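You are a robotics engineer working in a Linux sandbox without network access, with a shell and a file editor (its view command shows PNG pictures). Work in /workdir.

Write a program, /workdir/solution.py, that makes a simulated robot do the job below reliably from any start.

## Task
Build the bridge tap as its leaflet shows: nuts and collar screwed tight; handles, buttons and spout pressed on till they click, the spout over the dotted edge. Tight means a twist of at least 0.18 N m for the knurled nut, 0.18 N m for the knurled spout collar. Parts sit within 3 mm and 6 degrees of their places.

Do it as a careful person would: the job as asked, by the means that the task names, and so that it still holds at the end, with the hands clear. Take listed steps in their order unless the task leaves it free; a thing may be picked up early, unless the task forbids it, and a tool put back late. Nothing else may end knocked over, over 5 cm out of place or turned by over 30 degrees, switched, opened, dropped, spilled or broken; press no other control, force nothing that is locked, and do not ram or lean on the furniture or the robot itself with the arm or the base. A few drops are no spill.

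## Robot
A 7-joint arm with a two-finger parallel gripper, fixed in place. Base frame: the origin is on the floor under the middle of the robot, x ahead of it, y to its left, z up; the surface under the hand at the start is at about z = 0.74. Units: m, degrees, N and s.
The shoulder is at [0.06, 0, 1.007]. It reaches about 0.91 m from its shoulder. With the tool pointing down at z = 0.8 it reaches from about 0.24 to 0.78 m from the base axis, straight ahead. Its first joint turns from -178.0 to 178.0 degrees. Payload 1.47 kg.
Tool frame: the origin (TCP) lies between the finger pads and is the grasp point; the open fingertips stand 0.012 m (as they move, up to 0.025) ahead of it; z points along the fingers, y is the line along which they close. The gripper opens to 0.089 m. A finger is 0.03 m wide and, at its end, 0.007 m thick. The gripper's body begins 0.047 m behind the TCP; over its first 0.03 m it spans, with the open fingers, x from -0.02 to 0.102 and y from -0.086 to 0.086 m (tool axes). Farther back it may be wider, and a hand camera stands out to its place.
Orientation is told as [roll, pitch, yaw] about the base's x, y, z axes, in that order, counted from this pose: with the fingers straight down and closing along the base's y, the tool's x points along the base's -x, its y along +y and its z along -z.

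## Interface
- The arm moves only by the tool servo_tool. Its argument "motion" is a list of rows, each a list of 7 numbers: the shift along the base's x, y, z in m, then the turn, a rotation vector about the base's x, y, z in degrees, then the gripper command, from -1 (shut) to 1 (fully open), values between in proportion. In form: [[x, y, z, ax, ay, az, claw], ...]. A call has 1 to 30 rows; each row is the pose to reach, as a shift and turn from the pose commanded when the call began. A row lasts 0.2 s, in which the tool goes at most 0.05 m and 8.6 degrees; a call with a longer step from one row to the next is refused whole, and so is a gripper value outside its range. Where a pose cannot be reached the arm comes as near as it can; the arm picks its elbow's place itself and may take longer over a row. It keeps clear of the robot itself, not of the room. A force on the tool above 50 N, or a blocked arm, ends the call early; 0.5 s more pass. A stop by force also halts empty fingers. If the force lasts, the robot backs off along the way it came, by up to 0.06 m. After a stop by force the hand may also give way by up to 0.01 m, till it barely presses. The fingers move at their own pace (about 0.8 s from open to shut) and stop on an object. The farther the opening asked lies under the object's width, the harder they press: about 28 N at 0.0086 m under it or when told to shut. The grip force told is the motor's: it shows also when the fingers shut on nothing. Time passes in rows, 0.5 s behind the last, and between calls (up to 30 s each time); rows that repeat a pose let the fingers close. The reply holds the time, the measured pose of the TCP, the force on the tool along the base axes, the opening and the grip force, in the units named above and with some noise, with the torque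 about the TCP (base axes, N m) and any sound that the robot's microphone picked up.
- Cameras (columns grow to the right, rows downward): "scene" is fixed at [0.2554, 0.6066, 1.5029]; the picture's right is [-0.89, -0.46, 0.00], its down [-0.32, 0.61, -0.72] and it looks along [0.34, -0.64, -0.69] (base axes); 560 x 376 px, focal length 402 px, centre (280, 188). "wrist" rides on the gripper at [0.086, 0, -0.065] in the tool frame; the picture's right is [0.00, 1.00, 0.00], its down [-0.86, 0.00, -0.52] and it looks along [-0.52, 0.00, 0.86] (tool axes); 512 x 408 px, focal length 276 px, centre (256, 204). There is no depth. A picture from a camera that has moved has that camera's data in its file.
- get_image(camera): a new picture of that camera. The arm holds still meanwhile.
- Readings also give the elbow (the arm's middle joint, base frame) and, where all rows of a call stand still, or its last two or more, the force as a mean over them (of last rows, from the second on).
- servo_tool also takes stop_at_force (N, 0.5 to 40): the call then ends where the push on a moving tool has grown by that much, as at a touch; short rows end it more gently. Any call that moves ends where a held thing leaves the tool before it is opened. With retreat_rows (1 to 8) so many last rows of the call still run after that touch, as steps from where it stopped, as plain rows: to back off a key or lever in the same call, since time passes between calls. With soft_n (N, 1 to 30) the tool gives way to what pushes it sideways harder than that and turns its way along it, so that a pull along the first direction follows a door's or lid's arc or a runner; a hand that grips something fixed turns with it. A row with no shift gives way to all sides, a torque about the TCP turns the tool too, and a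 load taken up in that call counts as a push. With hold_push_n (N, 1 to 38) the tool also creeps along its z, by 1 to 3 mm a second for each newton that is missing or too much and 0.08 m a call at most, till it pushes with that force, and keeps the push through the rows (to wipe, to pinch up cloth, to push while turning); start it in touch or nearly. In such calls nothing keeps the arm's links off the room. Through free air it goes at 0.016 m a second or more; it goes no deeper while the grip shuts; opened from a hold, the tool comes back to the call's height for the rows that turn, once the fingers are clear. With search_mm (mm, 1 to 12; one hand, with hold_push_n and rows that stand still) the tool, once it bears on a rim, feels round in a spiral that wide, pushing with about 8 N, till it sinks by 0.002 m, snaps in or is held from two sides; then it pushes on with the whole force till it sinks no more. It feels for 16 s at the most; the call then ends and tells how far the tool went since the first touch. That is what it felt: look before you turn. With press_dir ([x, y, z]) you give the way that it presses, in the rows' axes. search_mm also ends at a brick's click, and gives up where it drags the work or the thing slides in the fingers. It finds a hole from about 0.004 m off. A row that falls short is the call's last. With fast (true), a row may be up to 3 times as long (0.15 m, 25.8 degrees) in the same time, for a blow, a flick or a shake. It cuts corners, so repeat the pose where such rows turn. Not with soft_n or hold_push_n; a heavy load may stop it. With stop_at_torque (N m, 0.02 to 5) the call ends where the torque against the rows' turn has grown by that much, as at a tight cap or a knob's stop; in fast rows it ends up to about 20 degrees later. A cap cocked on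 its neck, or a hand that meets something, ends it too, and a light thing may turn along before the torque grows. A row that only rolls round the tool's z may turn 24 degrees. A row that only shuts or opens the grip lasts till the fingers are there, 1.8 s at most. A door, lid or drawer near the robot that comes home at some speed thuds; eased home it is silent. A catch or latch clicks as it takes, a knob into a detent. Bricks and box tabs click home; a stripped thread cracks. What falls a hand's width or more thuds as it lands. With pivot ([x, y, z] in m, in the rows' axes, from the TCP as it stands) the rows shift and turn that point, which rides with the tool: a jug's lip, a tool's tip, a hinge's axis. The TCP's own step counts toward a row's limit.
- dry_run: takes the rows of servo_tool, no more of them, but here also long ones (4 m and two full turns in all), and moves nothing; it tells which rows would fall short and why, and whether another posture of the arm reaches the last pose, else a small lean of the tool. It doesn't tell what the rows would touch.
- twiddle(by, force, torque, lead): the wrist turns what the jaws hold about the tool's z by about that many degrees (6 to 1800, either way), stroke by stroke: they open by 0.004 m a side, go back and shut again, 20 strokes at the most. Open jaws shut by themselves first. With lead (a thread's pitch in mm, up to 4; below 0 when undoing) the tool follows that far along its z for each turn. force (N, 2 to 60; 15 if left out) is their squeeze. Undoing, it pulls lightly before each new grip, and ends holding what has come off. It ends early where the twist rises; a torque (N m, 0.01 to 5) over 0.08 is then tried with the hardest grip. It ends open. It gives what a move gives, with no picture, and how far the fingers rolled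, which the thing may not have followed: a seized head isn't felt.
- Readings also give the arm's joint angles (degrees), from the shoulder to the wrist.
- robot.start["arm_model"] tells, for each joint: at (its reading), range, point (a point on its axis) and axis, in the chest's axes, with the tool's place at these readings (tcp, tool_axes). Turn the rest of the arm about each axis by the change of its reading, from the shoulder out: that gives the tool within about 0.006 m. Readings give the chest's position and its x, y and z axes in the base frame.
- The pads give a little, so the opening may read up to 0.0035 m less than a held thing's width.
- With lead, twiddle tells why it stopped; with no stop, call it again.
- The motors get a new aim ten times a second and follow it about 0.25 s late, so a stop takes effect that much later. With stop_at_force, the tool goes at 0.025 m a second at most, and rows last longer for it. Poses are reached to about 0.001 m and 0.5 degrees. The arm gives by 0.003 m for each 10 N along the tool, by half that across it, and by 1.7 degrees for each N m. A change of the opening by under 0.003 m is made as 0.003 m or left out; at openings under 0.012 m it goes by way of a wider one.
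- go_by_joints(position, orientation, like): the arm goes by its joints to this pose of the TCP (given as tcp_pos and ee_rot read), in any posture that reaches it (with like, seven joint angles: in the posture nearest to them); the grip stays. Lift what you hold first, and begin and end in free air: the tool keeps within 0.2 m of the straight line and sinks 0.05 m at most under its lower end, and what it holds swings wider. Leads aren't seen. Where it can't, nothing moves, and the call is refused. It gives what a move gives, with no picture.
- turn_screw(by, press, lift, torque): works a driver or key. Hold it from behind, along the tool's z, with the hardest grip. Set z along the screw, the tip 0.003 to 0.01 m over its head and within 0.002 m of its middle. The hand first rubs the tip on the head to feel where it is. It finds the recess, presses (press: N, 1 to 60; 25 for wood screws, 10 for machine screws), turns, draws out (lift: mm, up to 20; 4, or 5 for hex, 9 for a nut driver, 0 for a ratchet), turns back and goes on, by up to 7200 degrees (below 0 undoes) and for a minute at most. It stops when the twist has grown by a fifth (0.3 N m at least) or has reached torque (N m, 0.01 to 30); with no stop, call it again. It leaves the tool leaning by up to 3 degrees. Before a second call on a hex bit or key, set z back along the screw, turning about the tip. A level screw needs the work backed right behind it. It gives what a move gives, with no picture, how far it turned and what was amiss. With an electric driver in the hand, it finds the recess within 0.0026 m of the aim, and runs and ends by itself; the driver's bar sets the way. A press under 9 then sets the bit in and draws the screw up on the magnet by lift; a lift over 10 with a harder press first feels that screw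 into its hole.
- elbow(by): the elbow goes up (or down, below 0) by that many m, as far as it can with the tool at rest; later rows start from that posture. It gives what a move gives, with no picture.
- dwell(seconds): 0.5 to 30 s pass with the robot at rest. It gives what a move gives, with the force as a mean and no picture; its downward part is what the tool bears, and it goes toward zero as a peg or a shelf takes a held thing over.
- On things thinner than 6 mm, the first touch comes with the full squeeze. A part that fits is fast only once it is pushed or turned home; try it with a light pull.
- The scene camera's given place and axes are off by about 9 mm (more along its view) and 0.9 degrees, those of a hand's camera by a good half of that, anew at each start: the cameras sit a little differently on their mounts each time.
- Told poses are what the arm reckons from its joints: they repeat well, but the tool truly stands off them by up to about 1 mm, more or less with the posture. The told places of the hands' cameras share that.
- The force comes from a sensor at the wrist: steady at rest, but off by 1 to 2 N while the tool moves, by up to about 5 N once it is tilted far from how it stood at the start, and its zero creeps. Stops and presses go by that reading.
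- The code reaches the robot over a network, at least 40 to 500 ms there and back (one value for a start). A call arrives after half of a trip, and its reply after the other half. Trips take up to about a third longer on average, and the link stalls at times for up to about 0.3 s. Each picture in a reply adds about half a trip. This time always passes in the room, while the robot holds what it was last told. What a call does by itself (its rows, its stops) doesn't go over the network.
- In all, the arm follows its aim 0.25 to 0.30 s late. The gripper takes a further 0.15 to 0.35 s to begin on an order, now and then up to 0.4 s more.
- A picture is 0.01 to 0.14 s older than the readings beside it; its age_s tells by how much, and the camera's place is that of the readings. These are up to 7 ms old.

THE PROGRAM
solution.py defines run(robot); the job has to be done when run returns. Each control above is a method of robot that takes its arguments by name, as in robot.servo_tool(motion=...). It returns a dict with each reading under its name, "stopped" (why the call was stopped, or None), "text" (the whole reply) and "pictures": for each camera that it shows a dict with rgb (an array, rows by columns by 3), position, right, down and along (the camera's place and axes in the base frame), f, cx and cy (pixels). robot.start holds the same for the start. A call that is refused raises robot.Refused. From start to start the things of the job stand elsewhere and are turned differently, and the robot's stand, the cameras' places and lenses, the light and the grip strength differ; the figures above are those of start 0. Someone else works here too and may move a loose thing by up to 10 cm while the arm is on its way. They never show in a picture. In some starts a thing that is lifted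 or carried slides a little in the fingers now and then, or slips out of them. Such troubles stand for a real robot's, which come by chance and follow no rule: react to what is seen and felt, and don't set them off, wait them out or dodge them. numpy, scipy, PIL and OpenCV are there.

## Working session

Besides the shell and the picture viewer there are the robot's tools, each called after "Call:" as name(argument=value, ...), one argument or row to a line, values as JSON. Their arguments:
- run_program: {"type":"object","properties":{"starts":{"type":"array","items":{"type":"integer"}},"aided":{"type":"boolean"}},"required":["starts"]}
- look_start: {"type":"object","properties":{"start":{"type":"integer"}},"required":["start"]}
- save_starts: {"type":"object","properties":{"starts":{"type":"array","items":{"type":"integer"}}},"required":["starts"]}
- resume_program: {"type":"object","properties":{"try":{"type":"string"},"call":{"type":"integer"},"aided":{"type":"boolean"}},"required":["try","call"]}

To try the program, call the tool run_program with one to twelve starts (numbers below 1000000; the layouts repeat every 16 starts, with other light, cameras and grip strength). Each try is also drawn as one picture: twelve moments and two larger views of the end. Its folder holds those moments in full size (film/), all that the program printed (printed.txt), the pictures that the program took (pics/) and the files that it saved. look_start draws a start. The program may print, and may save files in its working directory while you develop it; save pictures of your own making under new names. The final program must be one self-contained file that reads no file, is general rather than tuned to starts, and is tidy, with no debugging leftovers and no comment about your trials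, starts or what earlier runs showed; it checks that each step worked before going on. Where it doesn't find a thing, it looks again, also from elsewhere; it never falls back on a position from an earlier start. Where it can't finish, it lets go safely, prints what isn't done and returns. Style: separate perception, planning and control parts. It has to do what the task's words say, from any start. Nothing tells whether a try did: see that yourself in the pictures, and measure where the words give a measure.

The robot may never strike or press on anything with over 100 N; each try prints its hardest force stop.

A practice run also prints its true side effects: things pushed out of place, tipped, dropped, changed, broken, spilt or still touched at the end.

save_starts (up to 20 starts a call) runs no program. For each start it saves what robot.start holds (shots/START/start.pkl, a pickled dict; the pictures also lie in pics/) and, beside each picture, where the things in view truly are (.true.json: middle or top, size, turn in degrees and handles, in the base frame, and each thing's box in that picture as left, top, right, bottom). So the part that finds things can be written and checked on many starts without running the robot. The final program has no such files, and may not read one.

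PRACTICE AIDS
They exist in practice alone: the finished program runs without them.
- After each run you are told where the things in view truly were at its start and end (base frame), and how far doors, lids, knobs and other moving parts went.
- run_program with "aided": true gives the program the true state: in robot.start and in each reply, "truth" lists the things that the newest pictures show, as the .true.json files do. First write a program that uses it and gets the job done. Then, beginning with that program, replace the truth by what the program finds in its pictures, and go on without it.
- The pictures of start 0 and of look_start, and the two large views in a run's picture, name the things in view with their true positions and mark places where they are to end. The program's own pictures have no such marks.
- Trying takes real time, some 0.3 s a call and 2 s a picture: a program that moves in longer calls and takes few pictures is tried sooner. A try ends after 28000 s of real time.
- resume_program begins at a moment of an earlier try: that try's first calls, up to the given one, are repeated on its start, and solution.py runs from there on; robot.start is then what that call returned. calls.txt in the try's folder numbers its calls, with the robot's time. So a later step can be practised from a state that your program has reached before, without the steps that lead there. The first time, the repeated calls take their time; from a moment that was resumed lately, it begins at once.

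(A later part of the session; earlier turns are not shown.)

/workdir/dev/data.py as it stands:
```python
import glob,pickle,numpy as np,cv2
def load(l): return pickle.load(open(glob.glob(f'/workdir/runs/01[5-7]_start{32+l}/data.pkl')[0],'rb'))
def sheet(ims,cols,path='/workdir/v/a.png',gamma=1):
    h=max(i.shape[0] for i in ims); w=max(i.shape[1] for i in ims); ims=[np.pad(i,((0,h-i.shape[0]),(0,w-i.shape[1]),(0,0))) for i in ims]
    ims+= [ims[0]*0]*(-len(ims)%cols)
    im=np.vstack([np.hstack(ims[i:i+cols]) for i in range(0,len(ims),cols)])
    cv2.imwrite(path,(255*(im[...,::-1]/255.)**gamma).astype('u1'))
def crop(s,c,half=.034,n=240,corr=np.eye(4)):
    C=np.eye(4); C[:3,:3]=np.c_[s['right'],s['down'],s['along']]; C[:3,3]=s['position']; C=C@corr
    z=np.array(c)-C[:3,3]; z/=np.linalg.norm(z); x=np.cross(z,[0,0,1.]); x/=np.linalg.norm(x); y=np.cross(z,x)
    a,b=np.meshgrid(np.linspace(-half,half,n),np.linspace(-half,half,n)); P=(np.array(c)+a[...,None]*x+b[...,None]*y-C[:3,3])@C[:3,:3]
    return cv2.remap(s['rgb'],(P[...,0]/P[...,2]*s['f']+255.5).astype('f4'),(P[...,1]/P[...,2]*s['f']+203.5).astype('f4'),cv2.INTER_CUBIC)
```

```bash
cd /workdir; cat src/70_control.py src/80_observer.py
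```

```text
# ======================================================================================
# Control
# ======================================================================================

class Arm:
    """The robot's controls in terms of poses. `aim` follows the pose last commanded."""

    YIELD = 0.00012      # m for each N, by which a pressing tool gives way to the side in each round

    def __init__(self, robot, kinematics):
        self.robot = robot
        self.kinematics = kinematics
        self.reading = robot.start
        self.aim = self.pose
        self.asked_opening = self.opening
        self.free_force = self.force      # what the sensor read just before the last touch
        self.clicked = False
        self.held = None             # the Part in the hand, with its pose in the tool frame
        self.grasp = None
        self.lost = None             # a Part that has left the fingers, with the pose where that was noticed

    @property
    def pose(self):
        pose = shift_by(self.reading["tcp_pos"])
        pose[:3, :3] = Rotation.from_euler("xyz", self.reading["ee_rot"], degrees=True).as_matrix()
        return pose @ DOWN

    @property
    def joints(self):
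        return np.array(self.reading["joint angles"], float)

    @property
    def opening(self):
        return self.reading["gripper_width"]

    @property
    def force(self):
        return np.array(self.reading.get("mean force", self.reading["force"]), float)

    def _call(self, control, **arguments):
        try:
            self.reading = control(**arguments)
        except self.robot.Refused as refusal:
            raise Setback(f"a move was refused: {refusal}") from refusal
        self.clicked |= any(line.startswith("heard") and ("snap" in line or "click" in line)
                            for line in self.reading["text"].splitlines())

    def follow(self, waypoints, goal):
        """Goes through the joint waypoints to the goal pose, in hops that stay close to the planned path."""
        hops = []
        for a, b in zip(waypoints, waypoints[1:]):
            count = int(max(np.abs(b - a)[:6].max() / 40, abs(b - a)[6] / 170)) + 1
            hops.extend(np.linspace(a, b, count + 1)[1:])
        poses = self.kinematics.forward(np.array(hops))[0]
        poses[-1] = goal
        for joints, pose in zip(hops, poses):
            angles = Rotation.from_matrix((pose @ DOWN)[:3, :3]).as_euler("xyz", degrees=True)
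            try:
                self._call(self.robot.go_by_joints, position=position(pose).tolist(), orientation=angles.tolist(),
                           like=joints.tolist())
                self.aim = pose
            except Setback:
                self.slide(pose, 0.03)
            if self.reading["stopped"]:
                self.aim = self.pose
                raise Setback(f"the arm was stopped on its way: {self.reading['stopped']}")

    def slide(self, goal, stride=0.01, guard=None, hold=0):
        """Goes straight to the goal, stride by stride. With a guard force, tells whether it touched on the way."""
        whole = step_between(self.aim, goal)
        count = int(max(norm(whole[:3]) / stride, norm(whole[3:]) / 6)) + 1
        poses = nudged(self.aim, whole * np.r_[np.arange(1, count + 1) / count, np.ones(hold)][:, None])
        claw = float(np.clip(2 * self.asked_opening / FULL_OPENING - 1, -1, 1))
        options = {"stop_at_force": guard} if guard else {}
        for first in range(0, len(poses), 30):
            start, batch = self.aim, poses[first:first + 30]
            rows = [step + [claw] for step in step_between(start, batch).tolist()]
            self._call(self.robot.servo_tool, motion=rows, **options)
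            self.aim = batch[-1]
            if self.reading["stopped"] or "out of reach" in self.reading["text"]:
                step = step_between(start, batch[-1])
                share = (position(self.pose) - position(start)) @ step[:3] / max(step[:3] @ step[:3], 1e-12)
                self.aim = nudged(start, step * np.clip(share, 0, 1))
                if guard and "as much as was asked" in (self.reading["stopped"] or ""):
                    return True
                self.aim = self.pose
                raise Setback(f"a straight move fell short: {self.reading['stopped'] or 'out of reach'}")
        return False

    def rest(self, rows=3):
        """Holds still till the readings are steady."""
        self.slide(self.aim, hold=rows - 1)

    def steer(self, goal, stride=0.01, guard=None, hold=0):
        """Like slide, but aims off by the servo's present error, so that the measured pose comes to the goal."""
        return self.slide(nudged(self.aim, step_between(self.pose, goal)), stride, guard, hold)

    def settle(self, goal, stride=0.01):
        for _ in range(3):
            self.steer(goal, stride, hold=3)
            if norm(position(self.pose) - position(goal)) < 0.00025:
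                break

    def rise(self, height):
        self.slide(shift(z=height) @ self.aim, 0.008, hold=1)

    def withdraw(self, distance):
        self.slide(self.aim @ shift(z=-distance), 0.008, hold=1)

    def feel_down(self, depth, stride=0.002):
        """Goes down gently, and tells whether it touched something."""
        self.free_force = self.force
        return self.slide(shift(z=-depth) @ self.aim, stride, guard=3, hold=1)

    def open_to(self, opening):
        self.asked_opening, self.held = min(opening, FULL_OPENING), None
        for _ in range(3):
            self.slide(self.aim)
            if abs(self.opening - self.asked_opening) < 0.003:
                break

    def grip(self, kind, grasp):
        self.asked_opening = 0
        self.slide(self.aim)
        self.rest()
        self.held, self.grasp = Part(kind, inverse(grasp.pose)), grasp
        self.check_hold()

    def check_hold(self):
        if self.held and not -0.0045 < self.opening - self.grasp.width < 0.003:
            self.lost, self.held = Part(self.held.kind, self.pose @ self.held.pose), None
            raise Setback(f"the {self.lost.kind.name} is not in the fingers as it should be")

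    def points(self):
        """Points on the hand and on what it holds, in the tool frame."""
        points = hand_points(self.opening)
        return np.concatenate([points, apply(self.held.pose, self.held.kind.skin)]) if self.held else points

    def press(self, most, lowest):
        """Pushes down, harder and harder, till a click, the force `most` or the TCP height `lowest`."""
        line, force, idle_rounds = self.aim, min(8, most), 0

        def level():
            return shift(z=self.pose[2, 3] - line[2, 3]) @ line

        for _ in range(30):
            height = self.pose[2, 3]
            try:
                self.slide(nudged(level(), self.kinematics.give(self.joints, -force * Z)), 0.003, hold=3)
            except Setback:      # the arm is blocked, and can press no harder
                break
            line = shift_by(self.YIELD * (self.force - self.free_force) * [1, 1, 0]) @ line
            is_stuck = height - self.pose[2, 3] < 0.001
            idle_rounds = idle_rounds + 1 if is_stuck and force >= most else 0
            if self.clicked or self.pose[2, 3] < lowest or idle_rounds == 2:
                break
            force = min(force + 6 * is_stuck, most)
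        self.slide(level(), 0.006, hold=2)

    def screw(self, torque, pitch, most_turns):
        """Screws down what is between the fingers, which end open; tells whether it came tight."""
        for _ in range(most_turns):
            self._call(self.robot.twiddle, by=360, force=20, lead=pitch, torque=torque)
            self.aim, self.asked_opening, self.held = self.pose, self.opening, None
            if "rose to the torque asked" in (self.reading["stopped"] or ""):
                return True
        return False

    def picture(self):
        return self.robot.get_image(camera="wrist")["pictures"]["wrist"]


class Mover:
    """Moves the arm along planned paths, and picks parts up and puts them down."""

    def __init__(self, arm, paths):
        self.arm = arm
        self.paths = paths
        self.scene = paths.scene

    def travel(self, goal):
        waypoints = self.paths.route(self.arm.joints, goal, self.arm.points(), self.scene.solids())
        if waypoints is None:
            raise Setback("there is no clear way for the arm")
        self.arm.follow(waypoints, goal)
        self.arm.rest()
        self.arm.check_hold()

    def take(self, part, grasp):
        """From the standoff: comes up to the part and grips it."""
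        tool = part.pose @ grasp.pose
        self.arm.settle(tool @ shift(z=-0.04))
        if self.arm.steer(tool @ shift(z=-0.001), 0.005, guard=6, hold=3):
            raise Setback(f"the hand met something on its way to the {part.kind.name}")
        self.arm.settle(tool, 0.002)
        self.scene.forget(part)
        self.arm.grip(part.kind, grasp)

    def lift(self):
        """Lifts the held part; one that holds fast is let go."""
        if self.arm.slide(shift(z=GraspPlanner.STANDOFF) @ self.arm.aim, 0.008, guard=14, hold=1):
            self.release()
            raise Setback("the part holds fast")
        self.arm.check_hold()

    def put_down(self, place):
        """From above the place: lowers the held part till it is there or touches, lets go and withdraws."""
        tool = place @ inverse(self.arm.held.pose)
        if not self.arm.steer(shift(z=0.008) @ tool, 0.005, guard=5, hold=3):
            self.arm.feel_down(self.arm.pose[2, 3] - tool[2, 3] + 0.0005)
        self.release()
        self.arm.withdraw(GraspPlanner.STANDOFF)

    def drag(self, part, tool, way):
        """Sets the shut fingertips on a part that is too far away to be gripped, and draws it along the ground."""
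        self.arm.open_to(0)
        self.travel(tool @ shift(z=-GraspPlanner.STANDOFF))
        self.arm.settle(tool @ shift(z=-0.03))
        self.arm.settle(shift(z=0.005) @ tool, 0.005)
        if self.arm.feel_down(0.009, 0.001):
            bearing = nudged(self.arm.aim, self.arm.kinematics.give(self.arm.joints, -3 * Z))
            self.arm.slide(bearing, 0.002)
            self.arm.slide(shift_by(way) @ bearing, 0.003)
            part.pose = shift_by(way) @ part.pose
        self.arm.rise(GraspPlanner.STANDOFF)

    def release(self):
        """Lets go of the held part, which then counts as loose."""
        self.scene.loose.append(Part(self.arm.held.kind, self.arm.pose @ self.arm.held.pose))
        self.arm.open_to(self.arm.grasp.opening)

    def back_off(self):
        """Opens the empty hand a little and, where the arm has room for that, draws it back."""
        self.arm.open_to(self.arm.opening + 0.008)
        if self.paths.usable(self.arm.pose[None] @ shift(z=-0.04), np.zeros((1, 3)), self.scene.solids(), 0)[0]:
            self.arm.withdraw(0.04)

class Observer:
    """Takes the camera to where it can see, and keeps the scene up to date."""

    OVERVIEW = [(0, 0), (-0.1, -0.3), (0.12, -0.3), (0.16, 0), (0.12, 0.28), (-0.1, 0.3), (-0.14, 0)]
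    LEAST_SCORES = {SEAT: 40, NUT: 42, BUSH: 20, COLLAR: 60}      # for the kinds that a bare socket resembles

    def __init__(self, mover):
        self.mover = mover
        self.arm, self.paths, self.scene = mover.arm, mover.paths, mover.scene
        self.camera = Camera()
        self.slip_at_grip = None

    def snap(self):
        return View(self.arm.picture(), self.camera, self.arm.pose, self.arm.opening)

    def look(self, target, distance, slant, count=1, subject=None, earlier=()):
        """Pictures of the target from up to `count` different sides, with the fingers opened out of the way."""
        views, sights = [], [unit(target - position(view.pose)) for view in earlier]
        for _ in range(count + 2):
            points = self.arm.points() if self.arm.held else np.concatenate([self.arm.points(), hand_points(FULL_OPENING)])
            tool = self.paths.viewpoint(target, distance, points, self.arm.joints, sights, slant, subject)
            if tool is None:
                break
            sights.append(unit(target - apply(tool, CAMERA_PLACE[None])[0]))
            if self.paths.route(self.arm.joints, tool, self.arm.points(), self.scene.solids()) is not None:
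                self.mover.travel(tool)
                if not self.arm.held and self.arm.asked_opening < FULL_OPENING:
                    self.arm.open_to(FULL_OPENING)
                views.append(self.snap())
            if len(views) == count:
                break
        return views

    def look_over(self, frame, places, distance):
        return [view for x, y in places for view in self.look(position(frame @ shift(x, y)), distance, 5)]

    def survey(self):
        """Finds the tap, then everything around it, and calibrates the camera on the way."""
        self.arm.rise(max(0, self.scene.unknown_below + 0.07 - self.arm.pose[2, 3]))
        self.scene.body, views = self._find_body()
        views += self.look_over(self.scene.body, self.OVERVIEW, 0.4)
        self.scene.body, _ = fit_body(views, self.scene.body, (6, 4, 2), (0.008, 0.008, 0.008, 3))
        self.scene.map_fixtures(views)
        self.scene.unknown_below = self.scene.board[2, 3] + 0.06
        near = self.look(position(self.scene.body @ shift(z=0.11)), 0.18, 33, 3)
        for side, slant in product((RED_SIDE, BLUE_SIDE), (10, 35)):
            near += self.look(position(self.scene.body @ shift(0, side * MM, 0.11)), 0.15, slant, earlier=near[-3:])
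        self.scene.body, share = calibrate(self.camera, near, self.scene.body)
        if share < 0.3:
            raise Setback("the pictures of the tap's body don't agree")
        self.scene.map_fixtures(views)
        self.scene.map_parts(views)
        self.scene.unknown_below = 0

    def _find_body(self):
        """Looks first where the scene camera points, then all over the arm's reach."""
        fixed = self.arm.robot.start["pictures"]["scene"]
        eye, along = np.array(fixed["position"]), np.array(fixed["along"])
        first = eye + along * (NOMINAL_BOARD_HEIGHT - eye[2]) / along[2]
        ring = position(turn(Z, [0, -30, 30, -60, 60, -15, 15, -45, 45]) @ shift(0.62, 0, NOMINAL_BOARD_HEIGHT))
        views = []
        for target in [first, first, *ring]:
            views += self.look(target, 0.4, 15, earlier=views[-1:])
            body = find_body(views[-3:], NOMINAL_BOARD_HEIGHT)
            if body is not None:
                return body, views
        raise Setback("the tap's body is not to be seen")

    def find(self, kind):
        """A loose part of that kind, looked at from close by just now. Where none is known, it is searched for."""
        def promise(part):
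            return (part.kind is kind, part.evidence > 0, np.isinf(part.evidence),
                    -tilt_of(part.pose) / 300 - norm(part.middle - self.paths.kinematics.shoulder))

        for search in (lambda: self.sweep(1), self.doubt_all, lambda: self.search_slab(kind),
                       lambda: self.sweep(1.6), self.doubt_all, None):
            for _ in range(20):
                likely = [part for part in self.scene.loose if part.kind is kind or part.evidence == 0]
                if not likely:
                    break
                part = self.inspect(max(likely, key=promise))
                if part and part.kind is kind:
                    return part
            if search:
                search()
        raise Unfinished(f"no {kind.name} is to be found")

    def doubt_all(self):
        """Marks every small part that was seen only from afar for a closer look."""
        for part in self.scene.loose:
            if part.kind is not SPOUT and not part.views:
                part.evidence = 0.0

    def search_slab(self, kind):
        """Looks for a part that has come to lie on the body's slab, among the pillars."""
        for side in (RED_SIDE, MIDDLE, BLUE_SIDE):
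            middle = self.scene.body @ shift(0, side * MM, 0.055)
            views = self.look(position(middle), 0.19, 35, 3)
            for spot in position(middle @ shift(*grid((-0.036, 0, 0.036), (-0.025, 0.025)))):
                part = views and self.scene.identify(views, spot, [kind])
                if part:
                    return self.scene.loose.append(part)

    def sweep(self, spread):
        """Looks over the board and its surroundings once more, from lower down."""
        lengthwise = np.linspace(-0.34, 0.34, 5) * np.sqrt(spread)
        places = [(-0.12 * spread, y) for y in lengthwise] + [(0.11, y) for y in lengthwise[::-1]]
        self.scene.map_parts(self.look_over(self.scene.board, places, 0.26 * np.sqrt(spread)))

    def inspect(self, guess):
        """Looks at a part from three sides; returns what truly lies there, if anything does."""
        if guess.kind is SPOUT:
            return self._inspect_spout(guess)
        views = self.look(guess.middle, 0.16, 30, 3, guess)
        self.scene.forget(guess)
        part = self.scene.identify(views, guess.middle) if views else None
        if part and part.evidence > 0:
            is_lying = abs(tilt_of(part.pose) - 90) < 20
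            if part.kind.two_faced and axis_of(part.pose) @ (axis_of(guess.pose) if is_lying else Z) < 0:
                part.pose = part.pose @ part.kind.flip
            part.views = views
            self.scene.refine(part, views)
            self.scene.loose.append(part)
        if views:
            self.scene.map_parts(views)
        if part is None and guess.evidence > 0:
            self.search_below(guess)
        return part if part in self.scene.loose else None

    def uprightness(self, part):
        """Looks very closely at a standing two-faced part; the result is low if its chamfer is on top."""
        views = self.look(part.middle, 0.115, 35, 3, part)
        return uprightness(part, part.views + views, self.scene.standing(part))

    def _inspect_spout(self, spout):
        """The spout is looked for where it was last, and then as lying farther and farther around there."""
        for reach in (0, 0.14, 0.28):
            if reach:
                views = self.look(spout.middle, 0.3 + reach / 2, 15, 3, spout)
                spout.pose, _ = recognise_spout(views, spout.middle * [1, 1, 0] + self.scene.board[2, 3] * Z,
                                                self.scene.ground(), reach)
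            spout.views = self.look(spout.middle, 0.26, 45 if spout.stands else 25, 3, spout)
            before = spout.pose
            self.scene.refine(spout, spout.views)
            if share_in_place(SPOUT, spout.views, spout.pose, self.scene.standing(spout)) > Scene.LEAST_SHARE:
                self.scene.loose = [part for part in self.scene.loose
                                    if part is spout or distance_to(spout.solids, part.middle) > 0.005]
                return spout
            spout.pose = before
        raise Unfinished("the spout is not to be found")

    def search_below(self, lost):
        """Looks from well above for a part that has left the fingers or its place."""
        spot = lost.middle * [1, 1, 0] + (self.scene.board[2, 3] + 0.01) * Z
        if lost.kind is SPOUT:
            self.scene.loose.append(Part(SPOUT, shift_by(spot) @ turn(X, 90) @ shift_by(-SPOUT.shape.middle)))
        else:
            self.scene.map_parts(self.look(spot, 0.3, 15, 3))

    def confirm(self, part):
        """A last look at a part from the standoff: it must still be there."""
        view, solids = self.snap(), self.scene.standing(part)
        if part.kind is SPOUT:
            is_gone = share_in_place(SPOUT, [view], part.pose, solids) < Scene.LEAST_SHARE
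        else:
            now, *before = (evidence(part.kind.shape, part.pose[None], each, 0.001)[0] for each in [view] + part.views)
            is_gone = view.shows(part.middle[None], solids)[0] and now < 0.3 * np.mean(before)
        if is_gone:
            if part.kind is not SPOUT:
                self.scene.forget(part)
                self.search_below(part)
            raise Setback(f"the {part.kind.name} is no longer where it was")
        self.scene.refine(part, part.views + [view])

    def examine(self, kind, home, rise):
        """The part of that kind that sits between its home and `rise` above that, if there is one."""
        part = Part(kind, home @ shift(z=rise / 2))
        self.scene.loose.append(part)
        try:
            views = self.look(part.middle, 0.26 if kind is SPOUT else 0.16, 40, 2, part)
        finally:
            self.scene.forget(part)
        if not views:
            raise Setback(f"the camera can't get near the {kind.name}'s place")
        pose, score = find_on_socket(kind, views, home, rise, self.scene.tap())
        return Part(kind, pose, score, views) if score > self.LEAST_SCORES.get(kind, 12) else None

    def locate_body(self, view):
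        """Refines the body's pose on one picture, taken from the posture in which the arm is to work."""
        hiding = [solid for part in self.scene.mounted for solid in moved(part.solids, self.scene.body)]
        hiding += moved(self.arm.held.solids, view.tool)
        body, share = fit_body([view], self.scene.body, (4, 3, 2, 1.5), (0.002, 0.002, 0.0001, 0.5), hiding)
        if share < 0.3:
            self._relocate_body()
            raise Setback("the tap's body is not where it was")
        self.scene.body = body

    def _relocate_body(self):
        views = self.look(position(self.scene.body), 0.36, 15, 3)
        body = find_body(views, self.scene.body[2, 3])
        if body is not None:
            level = shift(z=self.scene.body[2, 3] - body[2, 3]) @ body
            self.scene.body, _ = fit_body(views, level, (6, 4, 2, 1.5), (0.008, 0.008, 0.0001, 3))

    def note_grip(self):
        """Looks at the part just gripped, so that later pictures can be compared with this one."""
        self.slip_at_grip, _ = fit_slip(self.arm.held, self.snap(), np.zeros(2))

    def locate_held(self, view):
        """Finds how the held part has slipped in the fingers, as far as that shows; it must still be held well."""
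        held = self.arm.held
        slide, swing = find_slip(held, view, self.slip_at_grip) - self.slip_at_grip
        slide, swing = slide * (abs(slide) > 0.002), swing * (abs(swing) * held.kind.height > 0.11)
        held.pose = slipped(held.pose, view.opening, np.array([slide, swing]))
        if abs(swing) > 9 or abs(slide) > 0.008:
            raise Setback(f"the {held.kind.name} has slipped in the fingers")
```

```bash
cd /workdir; cat src/90_job.py; cat dev/harness.py; cat solution.py
```

```text
# ======================================================================================
# Job
# ======================================================================================

LET_GO, PRESS, CLICK, SCREW = "let go", "press", "click", "screw"


@dataclass(eq=False)
class Step:
    """One part to mount. Measures are in millimetres; heights are those of the part's foot over the board."""
    kind: Kind
    side: float
    tips: float          # how high above its foot the fingertips take the part
    brink: float         # where it would stand on top instead of going in or over
    entered: float       # below which it is surely going in or over
    home: float
    fastening: str
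    yaw: float = 0.0

    @property
    def name(self):
        sides = {RED_SIDE: "red side", MIDDLE: "middle", BLUE_SIDE: "blue side"}
        return f"{self.kind.name} ({sides[self.side]})"

    @property
    def place(self):
        """Its home in the body's frame."""
        return shift(0, self.side * MM, self.home * MM) @ turn(Z, self.yaw)

    @property
    def drop(self):
        """How far above its home the fingers must let it go, in metres."""
        return self.above_home(self.brink - self.tips) if self.kind is SEAT else 0.0

    def above_home(self, height):
        return (height - self.home) * MM


def both_sides(red_kind, blue_kind, *measures):
    return [Step(red_kind, RED_SIDE, *measures), Step(blue_kind, BLUE_SIDE, *measures)]


LEAFLET = [*both_sides(SEAT, SEAT, 5.5, 114, 111.5, 82, LET_GO),
           *both_sides(RED_CARTRIDGE, BLUE_CARTRIDGE, 32, 114, 112.3, 92, PRESS),
           *both_sides(NUT, NUT, 2, 113.5, 111.3, 104, SCREW),
           *both_sides(SHROUD, SHROUD, 3, 117, 104, 100, LET_GO),
           *both_sides(HANDLE, HANDLE, 23.5, 146, 143, 130, CLICK),
           *both_sides(RED_BUTTON, BLUE_BUTTON, 6.5, 158, 155.3, 152, CLICK),
           Step(BUSH, MIDDLE, 6.5, 124, 124, 119, PRESS),
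           Step(COLLAR, MIDDLE, 8, 123, 120.8, 114, SCREW),
           Step(SPOUT, MIDDLE, 0, 135, 131, 95, CLICK, yaw=180)]


class Builder:
    """Works through the leaflet."""

    TRIES = 8
    HOVER = 0.04
    GENTLE, FIRM, HARD = 7, 30, 39      # N
    TIGHT = 0.26                        # N m, with a margin over what the task asks
    THREAD_PITCH = 1.5                  # mm
    PECKS = np.concatenate([[np.zeros(3)]] + [radius * MM * turn(Z, np.arange(count) * 360 / count)[:, :3, 0]
                                              for radius, count in ((1, 6), (2.2, 8))])

    def __init__(self, robot):
        kinematics = Kinematics(robot.start)
        self.scene = Scene()
        self.arm = Arm(robot, kinematics)
        self.paths = Pathfinder(kinematics, self.scene)
        self.grasps = GraspPlanner(self.paths)
        self.tight_grasps = [GraspPlanner(self.paths, (0.005,), margin, -0.002) for margin in (0.0005, -0.001)]
        self.mover = Mover(self.arm, self.paths)
        self.observer = Observer(self.mover)
        self.to_do = list(LEAFLET)
        self.begun = None        # the step whose part may have been left on the tap

    def build(self):
        self.keep_trying(self.observer.survey)
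        while self.to_do:
            step = self.to_do[0]
            self.keep_trying(self.mount, step)
            self.scene.mounted.append(Part(step.kind, step.place))
            self.to_do.pop(0)
            print(f"mounted: {step.name}")

    def keep_trying(self, action, *arguments):
        for _ in range(self.TRIES):
            try:
                return action(*arguments)
            except (Setback, ValueError) as setback:      # a ValueError comes from a fit with nothing to work on
                print(f"trying again, as {setback}")
                self.recover()
        raise Unfinished("too many tries went wrong")

    def recover(self):
        """Gets the hand clear and empty, and looks for anything that it has lost."""
        for _ in range(4):
            try:
                if self.arm.held:
                    self.arm.check_hold()
                    self.lay_aside()
                else:
                    self.mover.back_off()
                lost, self.arm.lost = self.arm.lost, None
                return lost and self.observer.search_below(lost)
            except Setback as setback:
                print(f"while getting clear, {setback}")
        raise Unfinished("the hand can't get clear")

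    def lay_aside(self):
        held = self.arm.held
        self.mover.lift()
        attitude = turn(X, 90) @ shift(y=0.012) if held.kind is SPOUT else np.eye(4)
        place = self.grasps.free_place(held.kind, attitude, replace(self.arm.grasp, pose=inverse(held.pose)))
        if place is None:
            self.let_go()
        else:
            self.carry_to(place)

    def let_go(self):
        """Lowers whatever the hand holds till it touches, lets go of it there and draws back."""
        if self.arm.held:
            self.arm.feel_down(self.arm.pose[2, 3] - NOMINAL_BOARD_HEIGHT + BOARD_THICKNESS, 0.005)
            self.mover.release()
        self.mover.back_off()

    def mount(self, step):
        """Does a step, going on from where an earlier try has left its part, and checks the result."""
        left = self.examine(step) if self.begun is step else None
        if left and step.kind is SEAT:
            return self.free_seat(step)
        if left and self.is_near_home(step, left, step.above_home(step.entered)):
            home = self.regrip(step, left)
        else:
            if left:
                self.scene.loose.append(left)
                self.restand(left)
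            self.begun = None
            self.fetch(step)
            self.begun = step
            home = self.hover_over(step)
            self.insert(step, home)
        self.fasten(step, home)
        self.verify(step)

    # Fetching

    def fetch(self, step):
        """Gets the step's part into the hand, first standing it the right way up and within easy reach."""
        least_uprightness = [0.035]
        for _ in range(9):
            part = self.observer.find(step.kind)
            if step.kind is SPOUT:
                grasp = self.grasps.slanted(part, self.scene.body @ step.place)
            else:
                grasp = self.grasps.upright(part, step.tips * MM, self.arm.joints) if part.stands else None
            if grasp and step.kind.two_faced and len(least_uprightness) < 3:
                upright = self.observer.uprightness(part)
                if upright < least_uprightness[-1]:       # once turned over, it only has to look better than before
                    least_uprightness.append(upright)
                    part.pose, grasp = part.pose @ step.kind.flip, None
            if grasp:
                return self.pick(part, grasp)
            self.restand(part)
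        raise Setback(f"the {step.kind.name} won't stand")

    def pick(self, part, grasp):
        self.approach(part, grasp)
        self.observer.confirm(part)
        self.mover.take(part, grasp)
        self.observer.note_grip()
        self.mover.lift()

    def approach(self, part, grasp):
        self.arm.open_to(grasp.opening)
        self.mover.travel(part.pose @ grasp.pose @ shift(z=-GraspPlanner.STANDOFF))

    def restand(self, part, depth=2):
        """Brings the part nearer to standing within reach, or else moves a thing that is in the way of that."""
        ways = [(grasps.restanding, self.transfer) for grasps in [self.grasps] + self.tight_grasps]
        for planner, action in ways + [(self.grasps.dragging, self.mover.drag)]:
            plan = planner(part)
            if plan:
                return action(part, *plan)
            hindrance = depth and self.hindrance(part, planner)
            if hindrance:
                hindrance = self.observer.inspect(hindrance)
                return hindrance and self.restand(hindrance, depth - 1)
        raise Setback(f"the {part.kind.name} is out of reach")

    def hindrance(self, part, planner):
        """The loose thing without which the planner would find a way for the part, if there is one."""
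        loose = self.scene.loose
        others = [other for other in loose if other is not part
                  and distance_to(other.solids, part.middle, 1) < (0.3 if other.kind is SPOUT else 0.1)]
        try:
            for other in sorted(others, key=lambda other: other.kind is SPOUT):
                self.scene.loose = [each for each in loose if each is not other]
                if planner(part):
                    return other
        finally:
            self.scene.loose = loose
        return None

    def transfer(self, part, grasp, place):
        self.pick(part, grasp)
        self.carry_to(place)

    def carry_to(self, place):
        self.mover.travel(shift(z=GraspPlanner.STANDOFF) @ place @ inverse(self.arm.held.pose))
        self.mover.put_down(place)

    # Mounting

    def hover_over(self, step):
        """Brings the held part over its place; returns the tool pose at which the part would be home."""
        lift = step.above_home(step.brink) + self.HOVER
        place = self.grasps.mounting_pose(step.kind, self.arm.grasp, self.scene.body @ step.place @ shift(z=step.drop),
                                          lift - step.drop, self.arm.joints)
        if place is None:
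            raise Setback(f"the hand has no room to mount the {step.name}")
        place = inverse(self.scene.body) @ place @ shift(z=-step.drop)
        self.mover.travel(self.scene.body @ place @ shift(z=lift) @ self.arm.grasp.pose)
        view = self.observer.snap()
        self.observer.locate_held(view)
        self.observer.locate_body(view)
        return self.scene.body @ place @ inverse(self.arm.held.pose)

    def insert(self, step, home):
        """Lowers the part into or over its socket, trying a little to the sides where it stands on the brink."""
        self.arm.clicked = False
        brink = shift(z=step.above_home(step.brink)) @ home
        entered = home[2, 3] + step.above_home(step.entered)
        self.arm.settle(placed_at(home, position(home) + (self.arm.pose[2, 3] - home[2, 3]) * Z))
        if self.arm.steer(shift(z=0.006) @ brink, 0.004, guard=4, hold=3):
            raise Setback(f"the {step.kind.name} touched too early")
        for peck in self.PECKS:
            self.arm.settle(shift_by(peck + 0.002 * Z) @ brink)
            self.arm.feel_down(self.arm.pose[2, 3] - home[2, 3] - step.drop + 0.002, 0.0015)
            if self.arm.pose[2, 3] > entered:
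                self.arm.press(self.GENTLE, entered - 0.001)
            self.arm.check_hold()
            if self.arm.pose[2, 3] < entered:
                return
            self.arm.slide(shift(z=brink[2, 3] + 0.002 - self.arm.pose[2, 3]) @ self.arm.aim, 0.004, hold=3)
        raise Setback(f"the {step.kind.name} won't go on")

    def regrip(self, step, part):
        """Takes hold of a part that is on its socket but not yet home; returns the tool pose for its home."""
        home = self.scene.body @ step.place
        offset = inverse(home) @ part.pose
        part.pose = home @ shift(z=offset[2, 3]) @ turn(Z, yaw_of(offset))
        self.scene.loose.append(part)
        try:
            grasp = (self.grasps.above_bead(part) if step.kind is SPOUT
                     else self.grasps.upright(part, step.tips * MM, self.arm.joints))
            if grasp is None:
                raise Setback(f"the hand has no room to take the {step.name} again")
            self.approach(part, grasp)
            self.mover.take(part, grasp)
        finally:
            self.scene.forget(part)
        self.arm.feel_down(max(offset[2, 3], 0) + 0.002)
        return shift(z=-offset[2, 3]) @ part.pose @ grasp.pose

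    def fasten(self, step, home):
        """Screws or presses the held part home, lets go and withdraws."""
        if step.fastening == SCREW:
            is_fast = self.arm.screw(self.TIGHT, self.THREAD_PITCH, 8)
        else:
            force = self.GENTLE if step.fastening == LET_GO else self.HARD if step.kind is SPOUT else self.FIRM
            slack = GraspPlanner.SLACK - 0.003 if step.kind is SPOUT else 0.001 if step.fastening == LET_GO else 0.003
            self.arm.press(force, home[2, 3] + step.drop - slack)
            self.arm.open_to(self.arm.grasp.opening)
            is_fast = step.fastening == LET_GO or self.arm.clicked
        self.arm.withdraw(GraspPlanner.STANDOFF)
        if not is_fast and step.fastening != SCREW and step.kind is not SPOUT:
            is_fast = abs(self.press_on_top(self.scene.body @ step.place @ shift(z=step.kind.height), self.HARD)) < 0.0018
        if not is_fast:
            raise Setback(f"the {step.name} is not home")

    def press_on_top(self, top, force):
        """Presses with the shut fingertips toward that place; tells how far above it they end."""
        goal = position(top) + tip_reach(0) * Z
        self.arm.open_to(0)
        self.arm.settle(placed_at(self.arm.pose, goal + 0.025 * Z))
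        if self.arm.feel_down(0.028):
            self.arm.press(force, goal[2] - 0.003)
        excess = self.arm.pose[2, 3] - goal[2]
        self.arm.withdraw(0.03)
        return excess

    def free_seat(self, step):
        """Nudges a seat that has caught in its socket's mouth; it drops, or else the cartridge takes it along."""
        mouth = self.scene.body @ shift(0, step.side * MM, step.brink * MM)
        grasp = Grasp(shift(z=tip_reach(0)) @ DOWN, 0, 0)
        place = self.grasps.mounting_pose(SEAT, grasp, mouth, self.HOVER, self.arm.joints)
        self.mover.travel(shift(z=self.HOVER) @ place @ grasp.pose)
        if self.press_on_top(mouth, self.GENTLE) > 0.004:
            raise Setback(f"the {step.name} is stuck on its socket")

    # Checking

    def examine(self, step):
        """The step's part if it shows on its socket. A seat shows only while it is in the socket's mouth."""
        start = step.above_home(step.brink - 12) if step.kind is SEAT else 0
        return self.observer.examine(step.kind, self.scene.body @ step.place @ shift(z=start),
                                     step.above_home(step.brink + 4) - start)

    def is_near_home(self, step, part, height):
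        """Whether the part sits straight on its socket, no more than that height above its home."""
        offset = inverse(self.scene.body @ step.place) @ part.pose
        return offset[2, 3] < height and norm(offset[:2, 3]) < 0.003 and tilt_of(offset) < 6

    def verify(self, step):
        """Looks at a part that neither clicks nor is felt to be home."""
        if step.fastening in (LET_GO, SCREW):
            part = self.examine(step)
            if step.kind is SEAT:
                if part:
                    self.free_seat(step)
            elif not (part and self.is_near_home(step, part, 0.002)):
                raise Setback(f"the {step.name} does not show in its place")


def run(robot):
    builder = Builder(robot)
    try:
        builder.build()
    except Unfinished as reason:
        print(f"stopped, as {reason}; not done: {', '.join(step.name for step in builder.to_do)}")
        with suppress(Setback):
            builder.let_go()
# development wrapper: runs src/*.py with tracing and saves every view
import sys,glob,pickle,time,traceback,functools,os
G=globals()
for f in sorted(glob.glob('/workdir/src/*.py')): exec(compile(open(f).read(),f,'exec'),G)
np.set_printoptions(precision=1,suppress=True,linewidth=200)
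S=dict(shots=[],b=None,truth={},calls=0,depth=0)
def fmt(v):
    if isinstance(v,Part): return '<%s %s tilt %.0f %s>'%(v.kind.name,(v.middle*1e3).round(1),tilt_of(v.pose),'e%.0f'%v.evidence)
    if isinstance(v,(Step,Kind)): return v.name
    if isinstance(v,Grasp): return '<g w%.0f/%.0f lean %.0f>'%(v.width*1e3,v.opening*1e3,lean_of(v.pose))
    if isinstance(v,View): return 'view'
    if isinstance(v,np.ndarray) and v.shape==(4,4): return '%s t%.0f y%.0f'%((position(v)*1e3).round(1),tilt_of(v),yaw_of(v))
    if isinstance(v,np.ndarray): return '' if v.size==7 else str((v*1e3).round(1))
    if isinstance(v,(tuple,list)): return '('+', '.join(map(fmt,v))+')'
    if isinstance(v,float): return '%.4f'%v
    return getattr(v,'__name__',None) or str(v)
def state():
    a=S['b'].arm; r=a.reading
    return 'tcp %s w%.1f F%s'%((position(a.pose)*1e3).round(1),a.opening*1e3,a.force.round(0))
def trace(cls,name,st=False):
    f=getattr(cls,name)
    @functools.wraps(f)
    def g(self,*a,**k):
        t=time.process_time(); c=S['calls']
        try: r=f(self,*a,**k)
        except (Setback,Unfinished) as e:
            print('#%d %ds %s(%s) !! %s | %s'%(S['calls'],S['b'].arm.reading['time_s'],name,', '.join(map(fmt,a)),e,state())); raise
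        print('#%d %ds %s(%s) -> %s %s%s'%(S['calls'],S['b'].arm.reading['time_s'],name,', '.join(map(fmt,a)),fmt(r) if r is not None else '',state() if st else '',' cpu%.0f'%(time.process_time()-t) if time.process_time()-t>4 else '')); return r
    setattr(cls,name,g)
for n in('feel_down','press','screw','grip'): trace(Arm,n,True)
for n in('upright','restanding','slanted','dragging','above_bead'): trace(GraspPlanner,n)
for n in('inspect','sweep','survey','search_below','uprightness','examine','search_slab','doubt_all'): trace(Observer,n)
for n in('hover_over','hindrance','press_on_top','regrip','free_seat'): trace(Builder,n)
trace(Mover,'put_down',True); trace(Mover,'drag',True)
_snap=Observer.snap
def snap(self):
    v=_snap(self); fr=[f.name for f in traceback.extract_stack() if '/src/' in f.filename]; b=S['b']
    tag=[n for n in fr if n not in('look','look_over','keep_trying','build','run','mount','fetch')]
    S['shots'].append(dict(S['pic'],tag='/'.join(tag),tool=v.tool,opening=v.opening,truth=S['last_truth'],step=len(LEAFLET)-len(b.to_do),corr=self.camera.correction.copy(),body=b.scene.body,call=S['calls'],
        held=b.arm.held and (b.arm.held.kind.name,b.arm.held.pose.copy()),joints=b.arm.joints)); return v
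Observer.snap=snap
TN={'valve seat':'seat','red cartridge':'red tap','blue cartridge':'blue tap','knurled nut':'nut','valve shroud':'shroud','cross handle':'handle','red button':'red index','blue button':'blue index','spout bush':'bush','spout collar':'collar','spout':'swan'}
def true_near(p,name=None):
    T=[t for t in S['last_truth'] or [] if not t['name'].startswith('tap ') and (name is None or TN[name] in t['name'])]
    if not T: return 'true ?'
    t=min(T,key=lambda t:norm(np.array(t['centre'])-p)); return ' TRUE %s d%s tilt %s yaw %s'%(t['name'] if name is None else '',((np.array(t['centre'])-p)*1e3).round(1),t.get('tilt'),t.get('yaw'))
def after(cls,name,msg):
    f=getattr(cls,name)
    def g(self,*a,**k):
        b=S['b']; pre=(b.scene.body,b.arm.held and b.arm.held.pose.copy())
        try: return f(self,*a,**k)
        finally: print('   ',name,msg(b,pre,*a))
    setattr(cls,name,g)
K=np.array([1e3,1e3,1e3,1,1,1])
after(Observer,'locate_body',lambda b,pre,v:step_between(pre[0],b.scene.body)*K)
after(Observer,'locate_held',lambda b,pre,v:'%s ref %s %s'%(step_between(pre[1],b.arm.held.pose)*K,b.observer.slip_at_grip*[1e3,1],true_near(apply(v.tool,b.arm.held.middle[None])[0],b.arm.held.kind.name)))
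after(Observer,'confirm',lambda b,pre,p:fmt(p)+true_near(p.middle))

class Spy:
    def __init__(s,r): s.r=r; s.start=r.start; s.Refused=r.Refused
    def __getattr__(s,n):
        def g(**k):
            S['calls']+=1
            try: r=getattr(s.r,n)(**k)
            except s.r.Refused as e: print('   REFUSED',n,str(e)[:200]); raise
            if n=='get_image': S['pic']=r['pictures']['wrist']; S['last_truth']=r.get('truth')
            h=[l for l in r['text'].splitlines() if l.startswith('heard') or 'out of reach' in l]
            if h or (r.get('stopped') and 'as much as was asked' not in r['stopped']): print('   #%d'%S['calls'],n,r.get('stopped'),h,r.get('fingers rolled',''))
            return r
        return g
FIRST=G.get('FIRST',0); VERBOSE=G.get('VERBOSE',())
_survey=Observer.survey
def survey(self):
    _survey(self); b=S['b']
    while len(LEAFLET)-len(b.to_do)<FIRST:
        st=b.to_do.pop(0); b.scene.mounted.append(Part(st.kind,st.place))
Observer.survey=survey
_slide=Arm.slide
def slide(self,*a,**k):
    r=_slide(self,*a,**k)
    if sys._getframe(1).f_code.co_name in VERBOSE: print('      ',sys._getframe(1).f_code.co_name,state(),np.round(self.reading['wrist_torque'],2).tolist())
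    return r
Arm.slide=slide
_init=Builder.__init__
def init(self,robot): _init(self,robot); S['b']=self
Builder.__init__=init
_run=run
def run(robot):
    out=sys.stdout; sys.stdout=open('log.txt','w',buffering=1); err=''
    try: _run(Spy(robot))
    except Exception as e: traceback.print_exc(file=sys.stdout); err=repr(e)
    finally:
        pickle.dump(dict(shots=S['shots'],start=robot.start),open('data.pkl','wb')); sys.stdout=out
        L=open('log.txt').read().splitlines(); print('mounted',sum(l.startswith('mounted') for l in L),'retries',sum(l.startswith('trying') for l in L),[l[:100] for l in L if l.startswith('stopped')],err,'t%d rss%d'%(S['b'].arm.reading['time_s'],__import__('resource').getrusage(0).ru_maxrss/1024))
VERBOSE=('press',)
exec(compile(open('/workdir/dev/harness.py').read(),'/workdir/dev/harness.py','exec'))
```

```bash
cd /workdir; cat dev/base.py dev/ed.py; sed -n 1,60p dev/replay.py; cat dev/t_plan.py | head -40; cat dev/t_x.py | head -50; ls v | tail -30; ls
```

```text
import sys,glob,time,pickle
sys.path.insert(0,'/workdir/dev')
def _load(names,g):
    for f in sorted(glob.glob('/workdir/src/*.py')):
        if int(f.split('/')[-1][:2]) in names: exec(compile(open(f).read(),f,'exec'),g)
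_load(range(100),globals())
from data import *
np.set_printoptions(precision=3,suppress=True,linewidth=170)
def views(d,cam,tag): return [View(s,cam,s['tool'],s['opening']) for s in d['shots'] if s['tag'].startswith(tag)]
def overlay(v,c,pts,half=.034,n=260,g=.75):
    C=v.pose; z=unit(c-position(C)); x=unit(np.cross(z,Z)); y=np.cross(z,x)
    a,b=np.meshgrid(np.linspace(-half,half,n),np.linspace(-half,half,n))
    im=cv2.remap(v.rgb.astype('f4')/255,v.project(c+a[...,None]*x+b[...,None]*y).astype('f4'),None,cv2.INTER_CUBIC); im=(255*np.clip(im,0,1)**g).astype('u1')
    for P,col in pts:
        r=P-position(C); r=r*(norm(c-position(C))/(r@z))[:,None]; uv=(np.c_[r@x,r@y]+half)/(2*half)*(n-1)
        for u in uv: cv2.circle(im,tuple(np.round(u*16).astype(int).tolist()),10,col,-1,cv2.LINE_AA,4)
    return im
KIND={'valve seat':SEAT,'red tap cartridge':RED_CARTRIDGE,'blue tap cartridge':BLUE_CARTRIDGE,'knurled nut':NUT,'valve shroud':SHROUD,'cross handle':HANDLE,'red index button':RED_BUTTON,'blue index button':BLUE_BUTTON,'spout bush':BUSH,'knurled spout collar':COLLAR}
def calibrated(l):
    d=load(l); cam=Camera(); cam.correction,d['body']=pickle.load(open('/workdir/v/cal.pkl','rb'))[l]; return d,cam
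def truth_at(s,t):
    "the true entry for part t when picture s was taken (it may have been moved)"
    c=[u for u in s['truth'] if u['name']==t['name'] and norm(np.subtract(u['centre'],t['centre']))<.003]
    return c[0] if c else None
def ground_of(B): return [s.moved(B) for s in(box((-900,900),(-900,900),(-112,-12)),box((-125,125),(-370,370),(-40,0)),box((-54,54),(-129,129),(0,50)))]
def show(v,k,T,half=.034,n=200):
    o=k.shape.outline(position(inverse(T)@v.pose)); return overlay(v,apply(T,k.shape.middle[None])[0],[(apply(T,o.points),(0,255,0))],half,n)
def sub(path,a,b):
    path='/workdir/'+path; s=open(path).read(); assert s.count(a)==1,(path,s.count(a),a); open(path,'w').write(s.replace(a,b))
def between(path,a,b,new):
    "replace from the start of a up to (not including) b"
    path='/workdir/'+path; s=open(path).read(); assert s.count(a)==1,(path,s.count(a),a); i=s.index(a); j=s.index(b,i+1) if b else len(s); open(path,'w').write(s[:i]+new+s[j:])
from base import *
import re
KN={k.name:k for k in SMALL_KINDS+[SPOUT]}
def replay(path):
    d=pickle.load(open(path+'/data.pkl','rb')); cam=Camera(); cam.correction=d['shots'][-1]['corr']
    for s in d['shots']: s['v']=View(s,cam,s['tool'],s['opening'])
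    sv=[s for s in d['shots'] if s['tag'].startswith('survey')]; d['over']=[s['v'] for s in sv[:-7]]
    sc=Scene(); sc.body=d['shots'][len(sv)]['body']; sc.map_fixtures(d['over']); sc.unknown_below=0
    return d,sc
def triples(d,tag='find/inspect',n=3):
    out=[];cur=[]
    for s in d['shots']:
        if s['tag']==tag:
            cur.append(s)
            if len(cur)==n: out.append(cur); cur=[]
        else: cur=[]
    return out
def aim_of(S):
    "the point that the cameras were aimed at (bearing unknown): centre column planes + height"
    A=[s['v'].told[:3,0] for s in S]+[Z*.3]; b=[s['v'].told[:3,0]@position(s['v'].told) for s in S]+[.3*.76]
    return np.linalg.lstsq(np.array(A),np.array(b),rcond=None)[0]
def trues(S):
    out=[]
    for s in S[::-1]:
        for t in s['truth']:
            if t['name'] in KIND and all(norm(np.subtract(t['centre'],u['centre']))>.004 for u in out): out.append(t)
    return out
from base import *
import os
TIPS={SEAT:5.5,RED_CARTRIDGE:32,BLUE_CARTRIDGE:32,NUT:2,SHROUD:3,HANDLE:23,RED_BUTTON:6,BLUE_BUTTON:6,BUSH:6,COLLAR:8}
def scene_of(l):
    d,cam=calibrated(l); V=views(d,cam,'high'); sc=Scene(); sc.body=d['body']; sc.map_fixtures(V); sc.unknown_below=0; f=f'/workdir/v/parts{l}.pkl'
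    if not os.path.exists(f):
        out=[]
        for i,t in enumerate(d['parts']):
            k=KIND[t['name']]; W=[v for v,s in zip(views(d,cam,f'close {i} '),[s for s in d['shots'] if s['tag'].startswith(f'close {i} ')]) if truth_at(s,t)]
            if len(W)<2:
                c=np.array(t['centre']); W=sorted([View(s,cam,s['tool'],s['opening']) for s in d['shots'] if truth_at(s,t)],key=lambda v:norm(position(v.pose)-c)); W=[v for v in W if v.shows(c[None],sc.fixtures())[0]][:3]
            p=Part(k,recognise(k,W,np.array(t['centre']),sc.ground())[0]); sc.refine(p,W); out.append((t['name'],p.pose,t['tilt']))
        pickle.dump(out,open(f,'wb'))
    for n,P,t in pickle.load(open(f,'rb')): sc.loose.append(Part(KIND[n],P)); sc.loose[-1].true_tilt=t
    return d,sc
if __name__=='__main__':
  for l in map(int,sys.argv[1:]):
    d,sc=scene_of(l); kin=Kinematics(d['start']); gp=GraspPlanner(Pathfinder(kin,sc)); J=np.zeros(7); print('layout',l)
    for k in SMALL_KINDS:
        for p in [p for p in sc.loose if p.kind is k]:
            t0=time.time(); msg=''
            for it in range(4):
                g=gp.upright(p,TIPS[k]*MM,J) if p.stands else None
                if g: msg+=' direct'+' TIGHT'*bool(g.opening-g.width<.01); break
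                msg+=' [tilt %.0f R %.2f'%(tilt_of(p.pose),norm((p.middle-kin.shoulder)[:2])); r=gp.restanding(p)
                if r is None and sc.loose[0].kind is SPOUT and sc.loose[0].pose[2,3]>0: msg+=' SPOUT AWAY'; r=gp.restanding(sc.loose[0]); msg+=str(r and (position(inverse(sc.board)@r[1]).round(2),lean_of(r[0].pose).round(),position(r[0].pose))); sc.loose[0].pose=r[1]; r=gp.restanding(p)
                if r is None: msg+=' FAIL]'; break
                g,pl=r; loc=apply(inverse(g.pose),k.shape.middle[None])[0]
                msg+=' w%.0f gap%.0f pick %.0f place %.0f ->%.0f aloft %.0f mid(%.0f,%.0f)]'%(g.width*1e3,(g.opening-g.width)*1e3,180-tilt_of(p.pose@g.pose),180-tilt_of(pl@g.pose),tilt_of(pl),gap_under(k,pl[None],sc.ground())[0]*1e3,loc[0]*1e3,(tip_reach(g.width)-loc[2])*1e3)
                tl=tilt_of(pl); rt=0 if tl<20 else 90 if abs(tl-90)<20 else tl
                pl=placed_at(turn_by(unit(np.cross(axis_of(pl),Z)+1e-9*X)*(tl-rt))@pl,position(pl)); p.pose=shift(z=-gap_under(k,pl[None],sc.ground())[0])@pl
            if 'AWAY' in msg or 'FAIL' in msg or time.time()-t0>3: print('  ',k.name,'(%.0f)'%p.true_tilt,msg,'%.1fs'%(time.time()-t0))
            sc.loose.remove(p)
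    t0=time.time(); p=sc.loose[0];  pl=sc.body@shift(z=.095)@turn(Z,180)
    sc.mounted=[Part(HANDLE,shift(0,y*MM,.138)) for y in(90,-90)]+[Part(COLLAR,shift(z=.114))]
    g=gp.slanted(p,pl); print('   spout',None if g is None else (position(g.pose)+axis_of(g.pose)*.02,axis_of(g.pose),g.pose[:3,0]),'%.1fs'%(time.time()-t0))
from replay import *
for st in map(int,sys.argv[1:]):
    d,sc=replay(f'runs/021_start{st}'); ver={S[0]['step']:S for S in triples(d,'verify',2)}
    def test(i,S,lab):
        step=LEAFLET[i]; sc.body=S[0]['body']; sc.mounted=[Part(s.kind,s.place) for s in LEAFLET[:i]]; W=[s['v'] for s in S]; home=sc.body@step.place
        if step.kind not in (SHROUD,NUT,COLLAR) or lab=='absent': return
        a,sa=find_on_socket(step.kind,W,home,(step.brink-step.home)*MM+.004,sc.tap())
        f=lambda P:'%.1f %.1f %.1f'%(norm((position(P)-position(home))[:2])*1e3,(P[2,3]-home[2,3])*1e3,tilt_of(P))
        print(st,lab,step.kind.name.split()[-1],f(a),'%.0f'%sa)
    for i,S in ver.items(): test(i,S,'present')
a.png
b.png
cal.pkl
hovers.pkl
o1.txt
o2.txt
parts0.pkl
parts1.pkl
parts10.pkl
parts11.pkl
parts12.pkl
parts13.pkl
parts14.pkl
parts15.pkl
parts2.pkl
parts3.pkl
parts4.pkl
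parts5.pkl
parts6.pkl
parts7.pkl
parts8.pkl
parts9.pkl
rec0.pkl
rec3.pkl
rec8.pkl
rings.pkl
x.npy
dev
mont.py
pics
runs
shots
solution.py
src
start0
v
```

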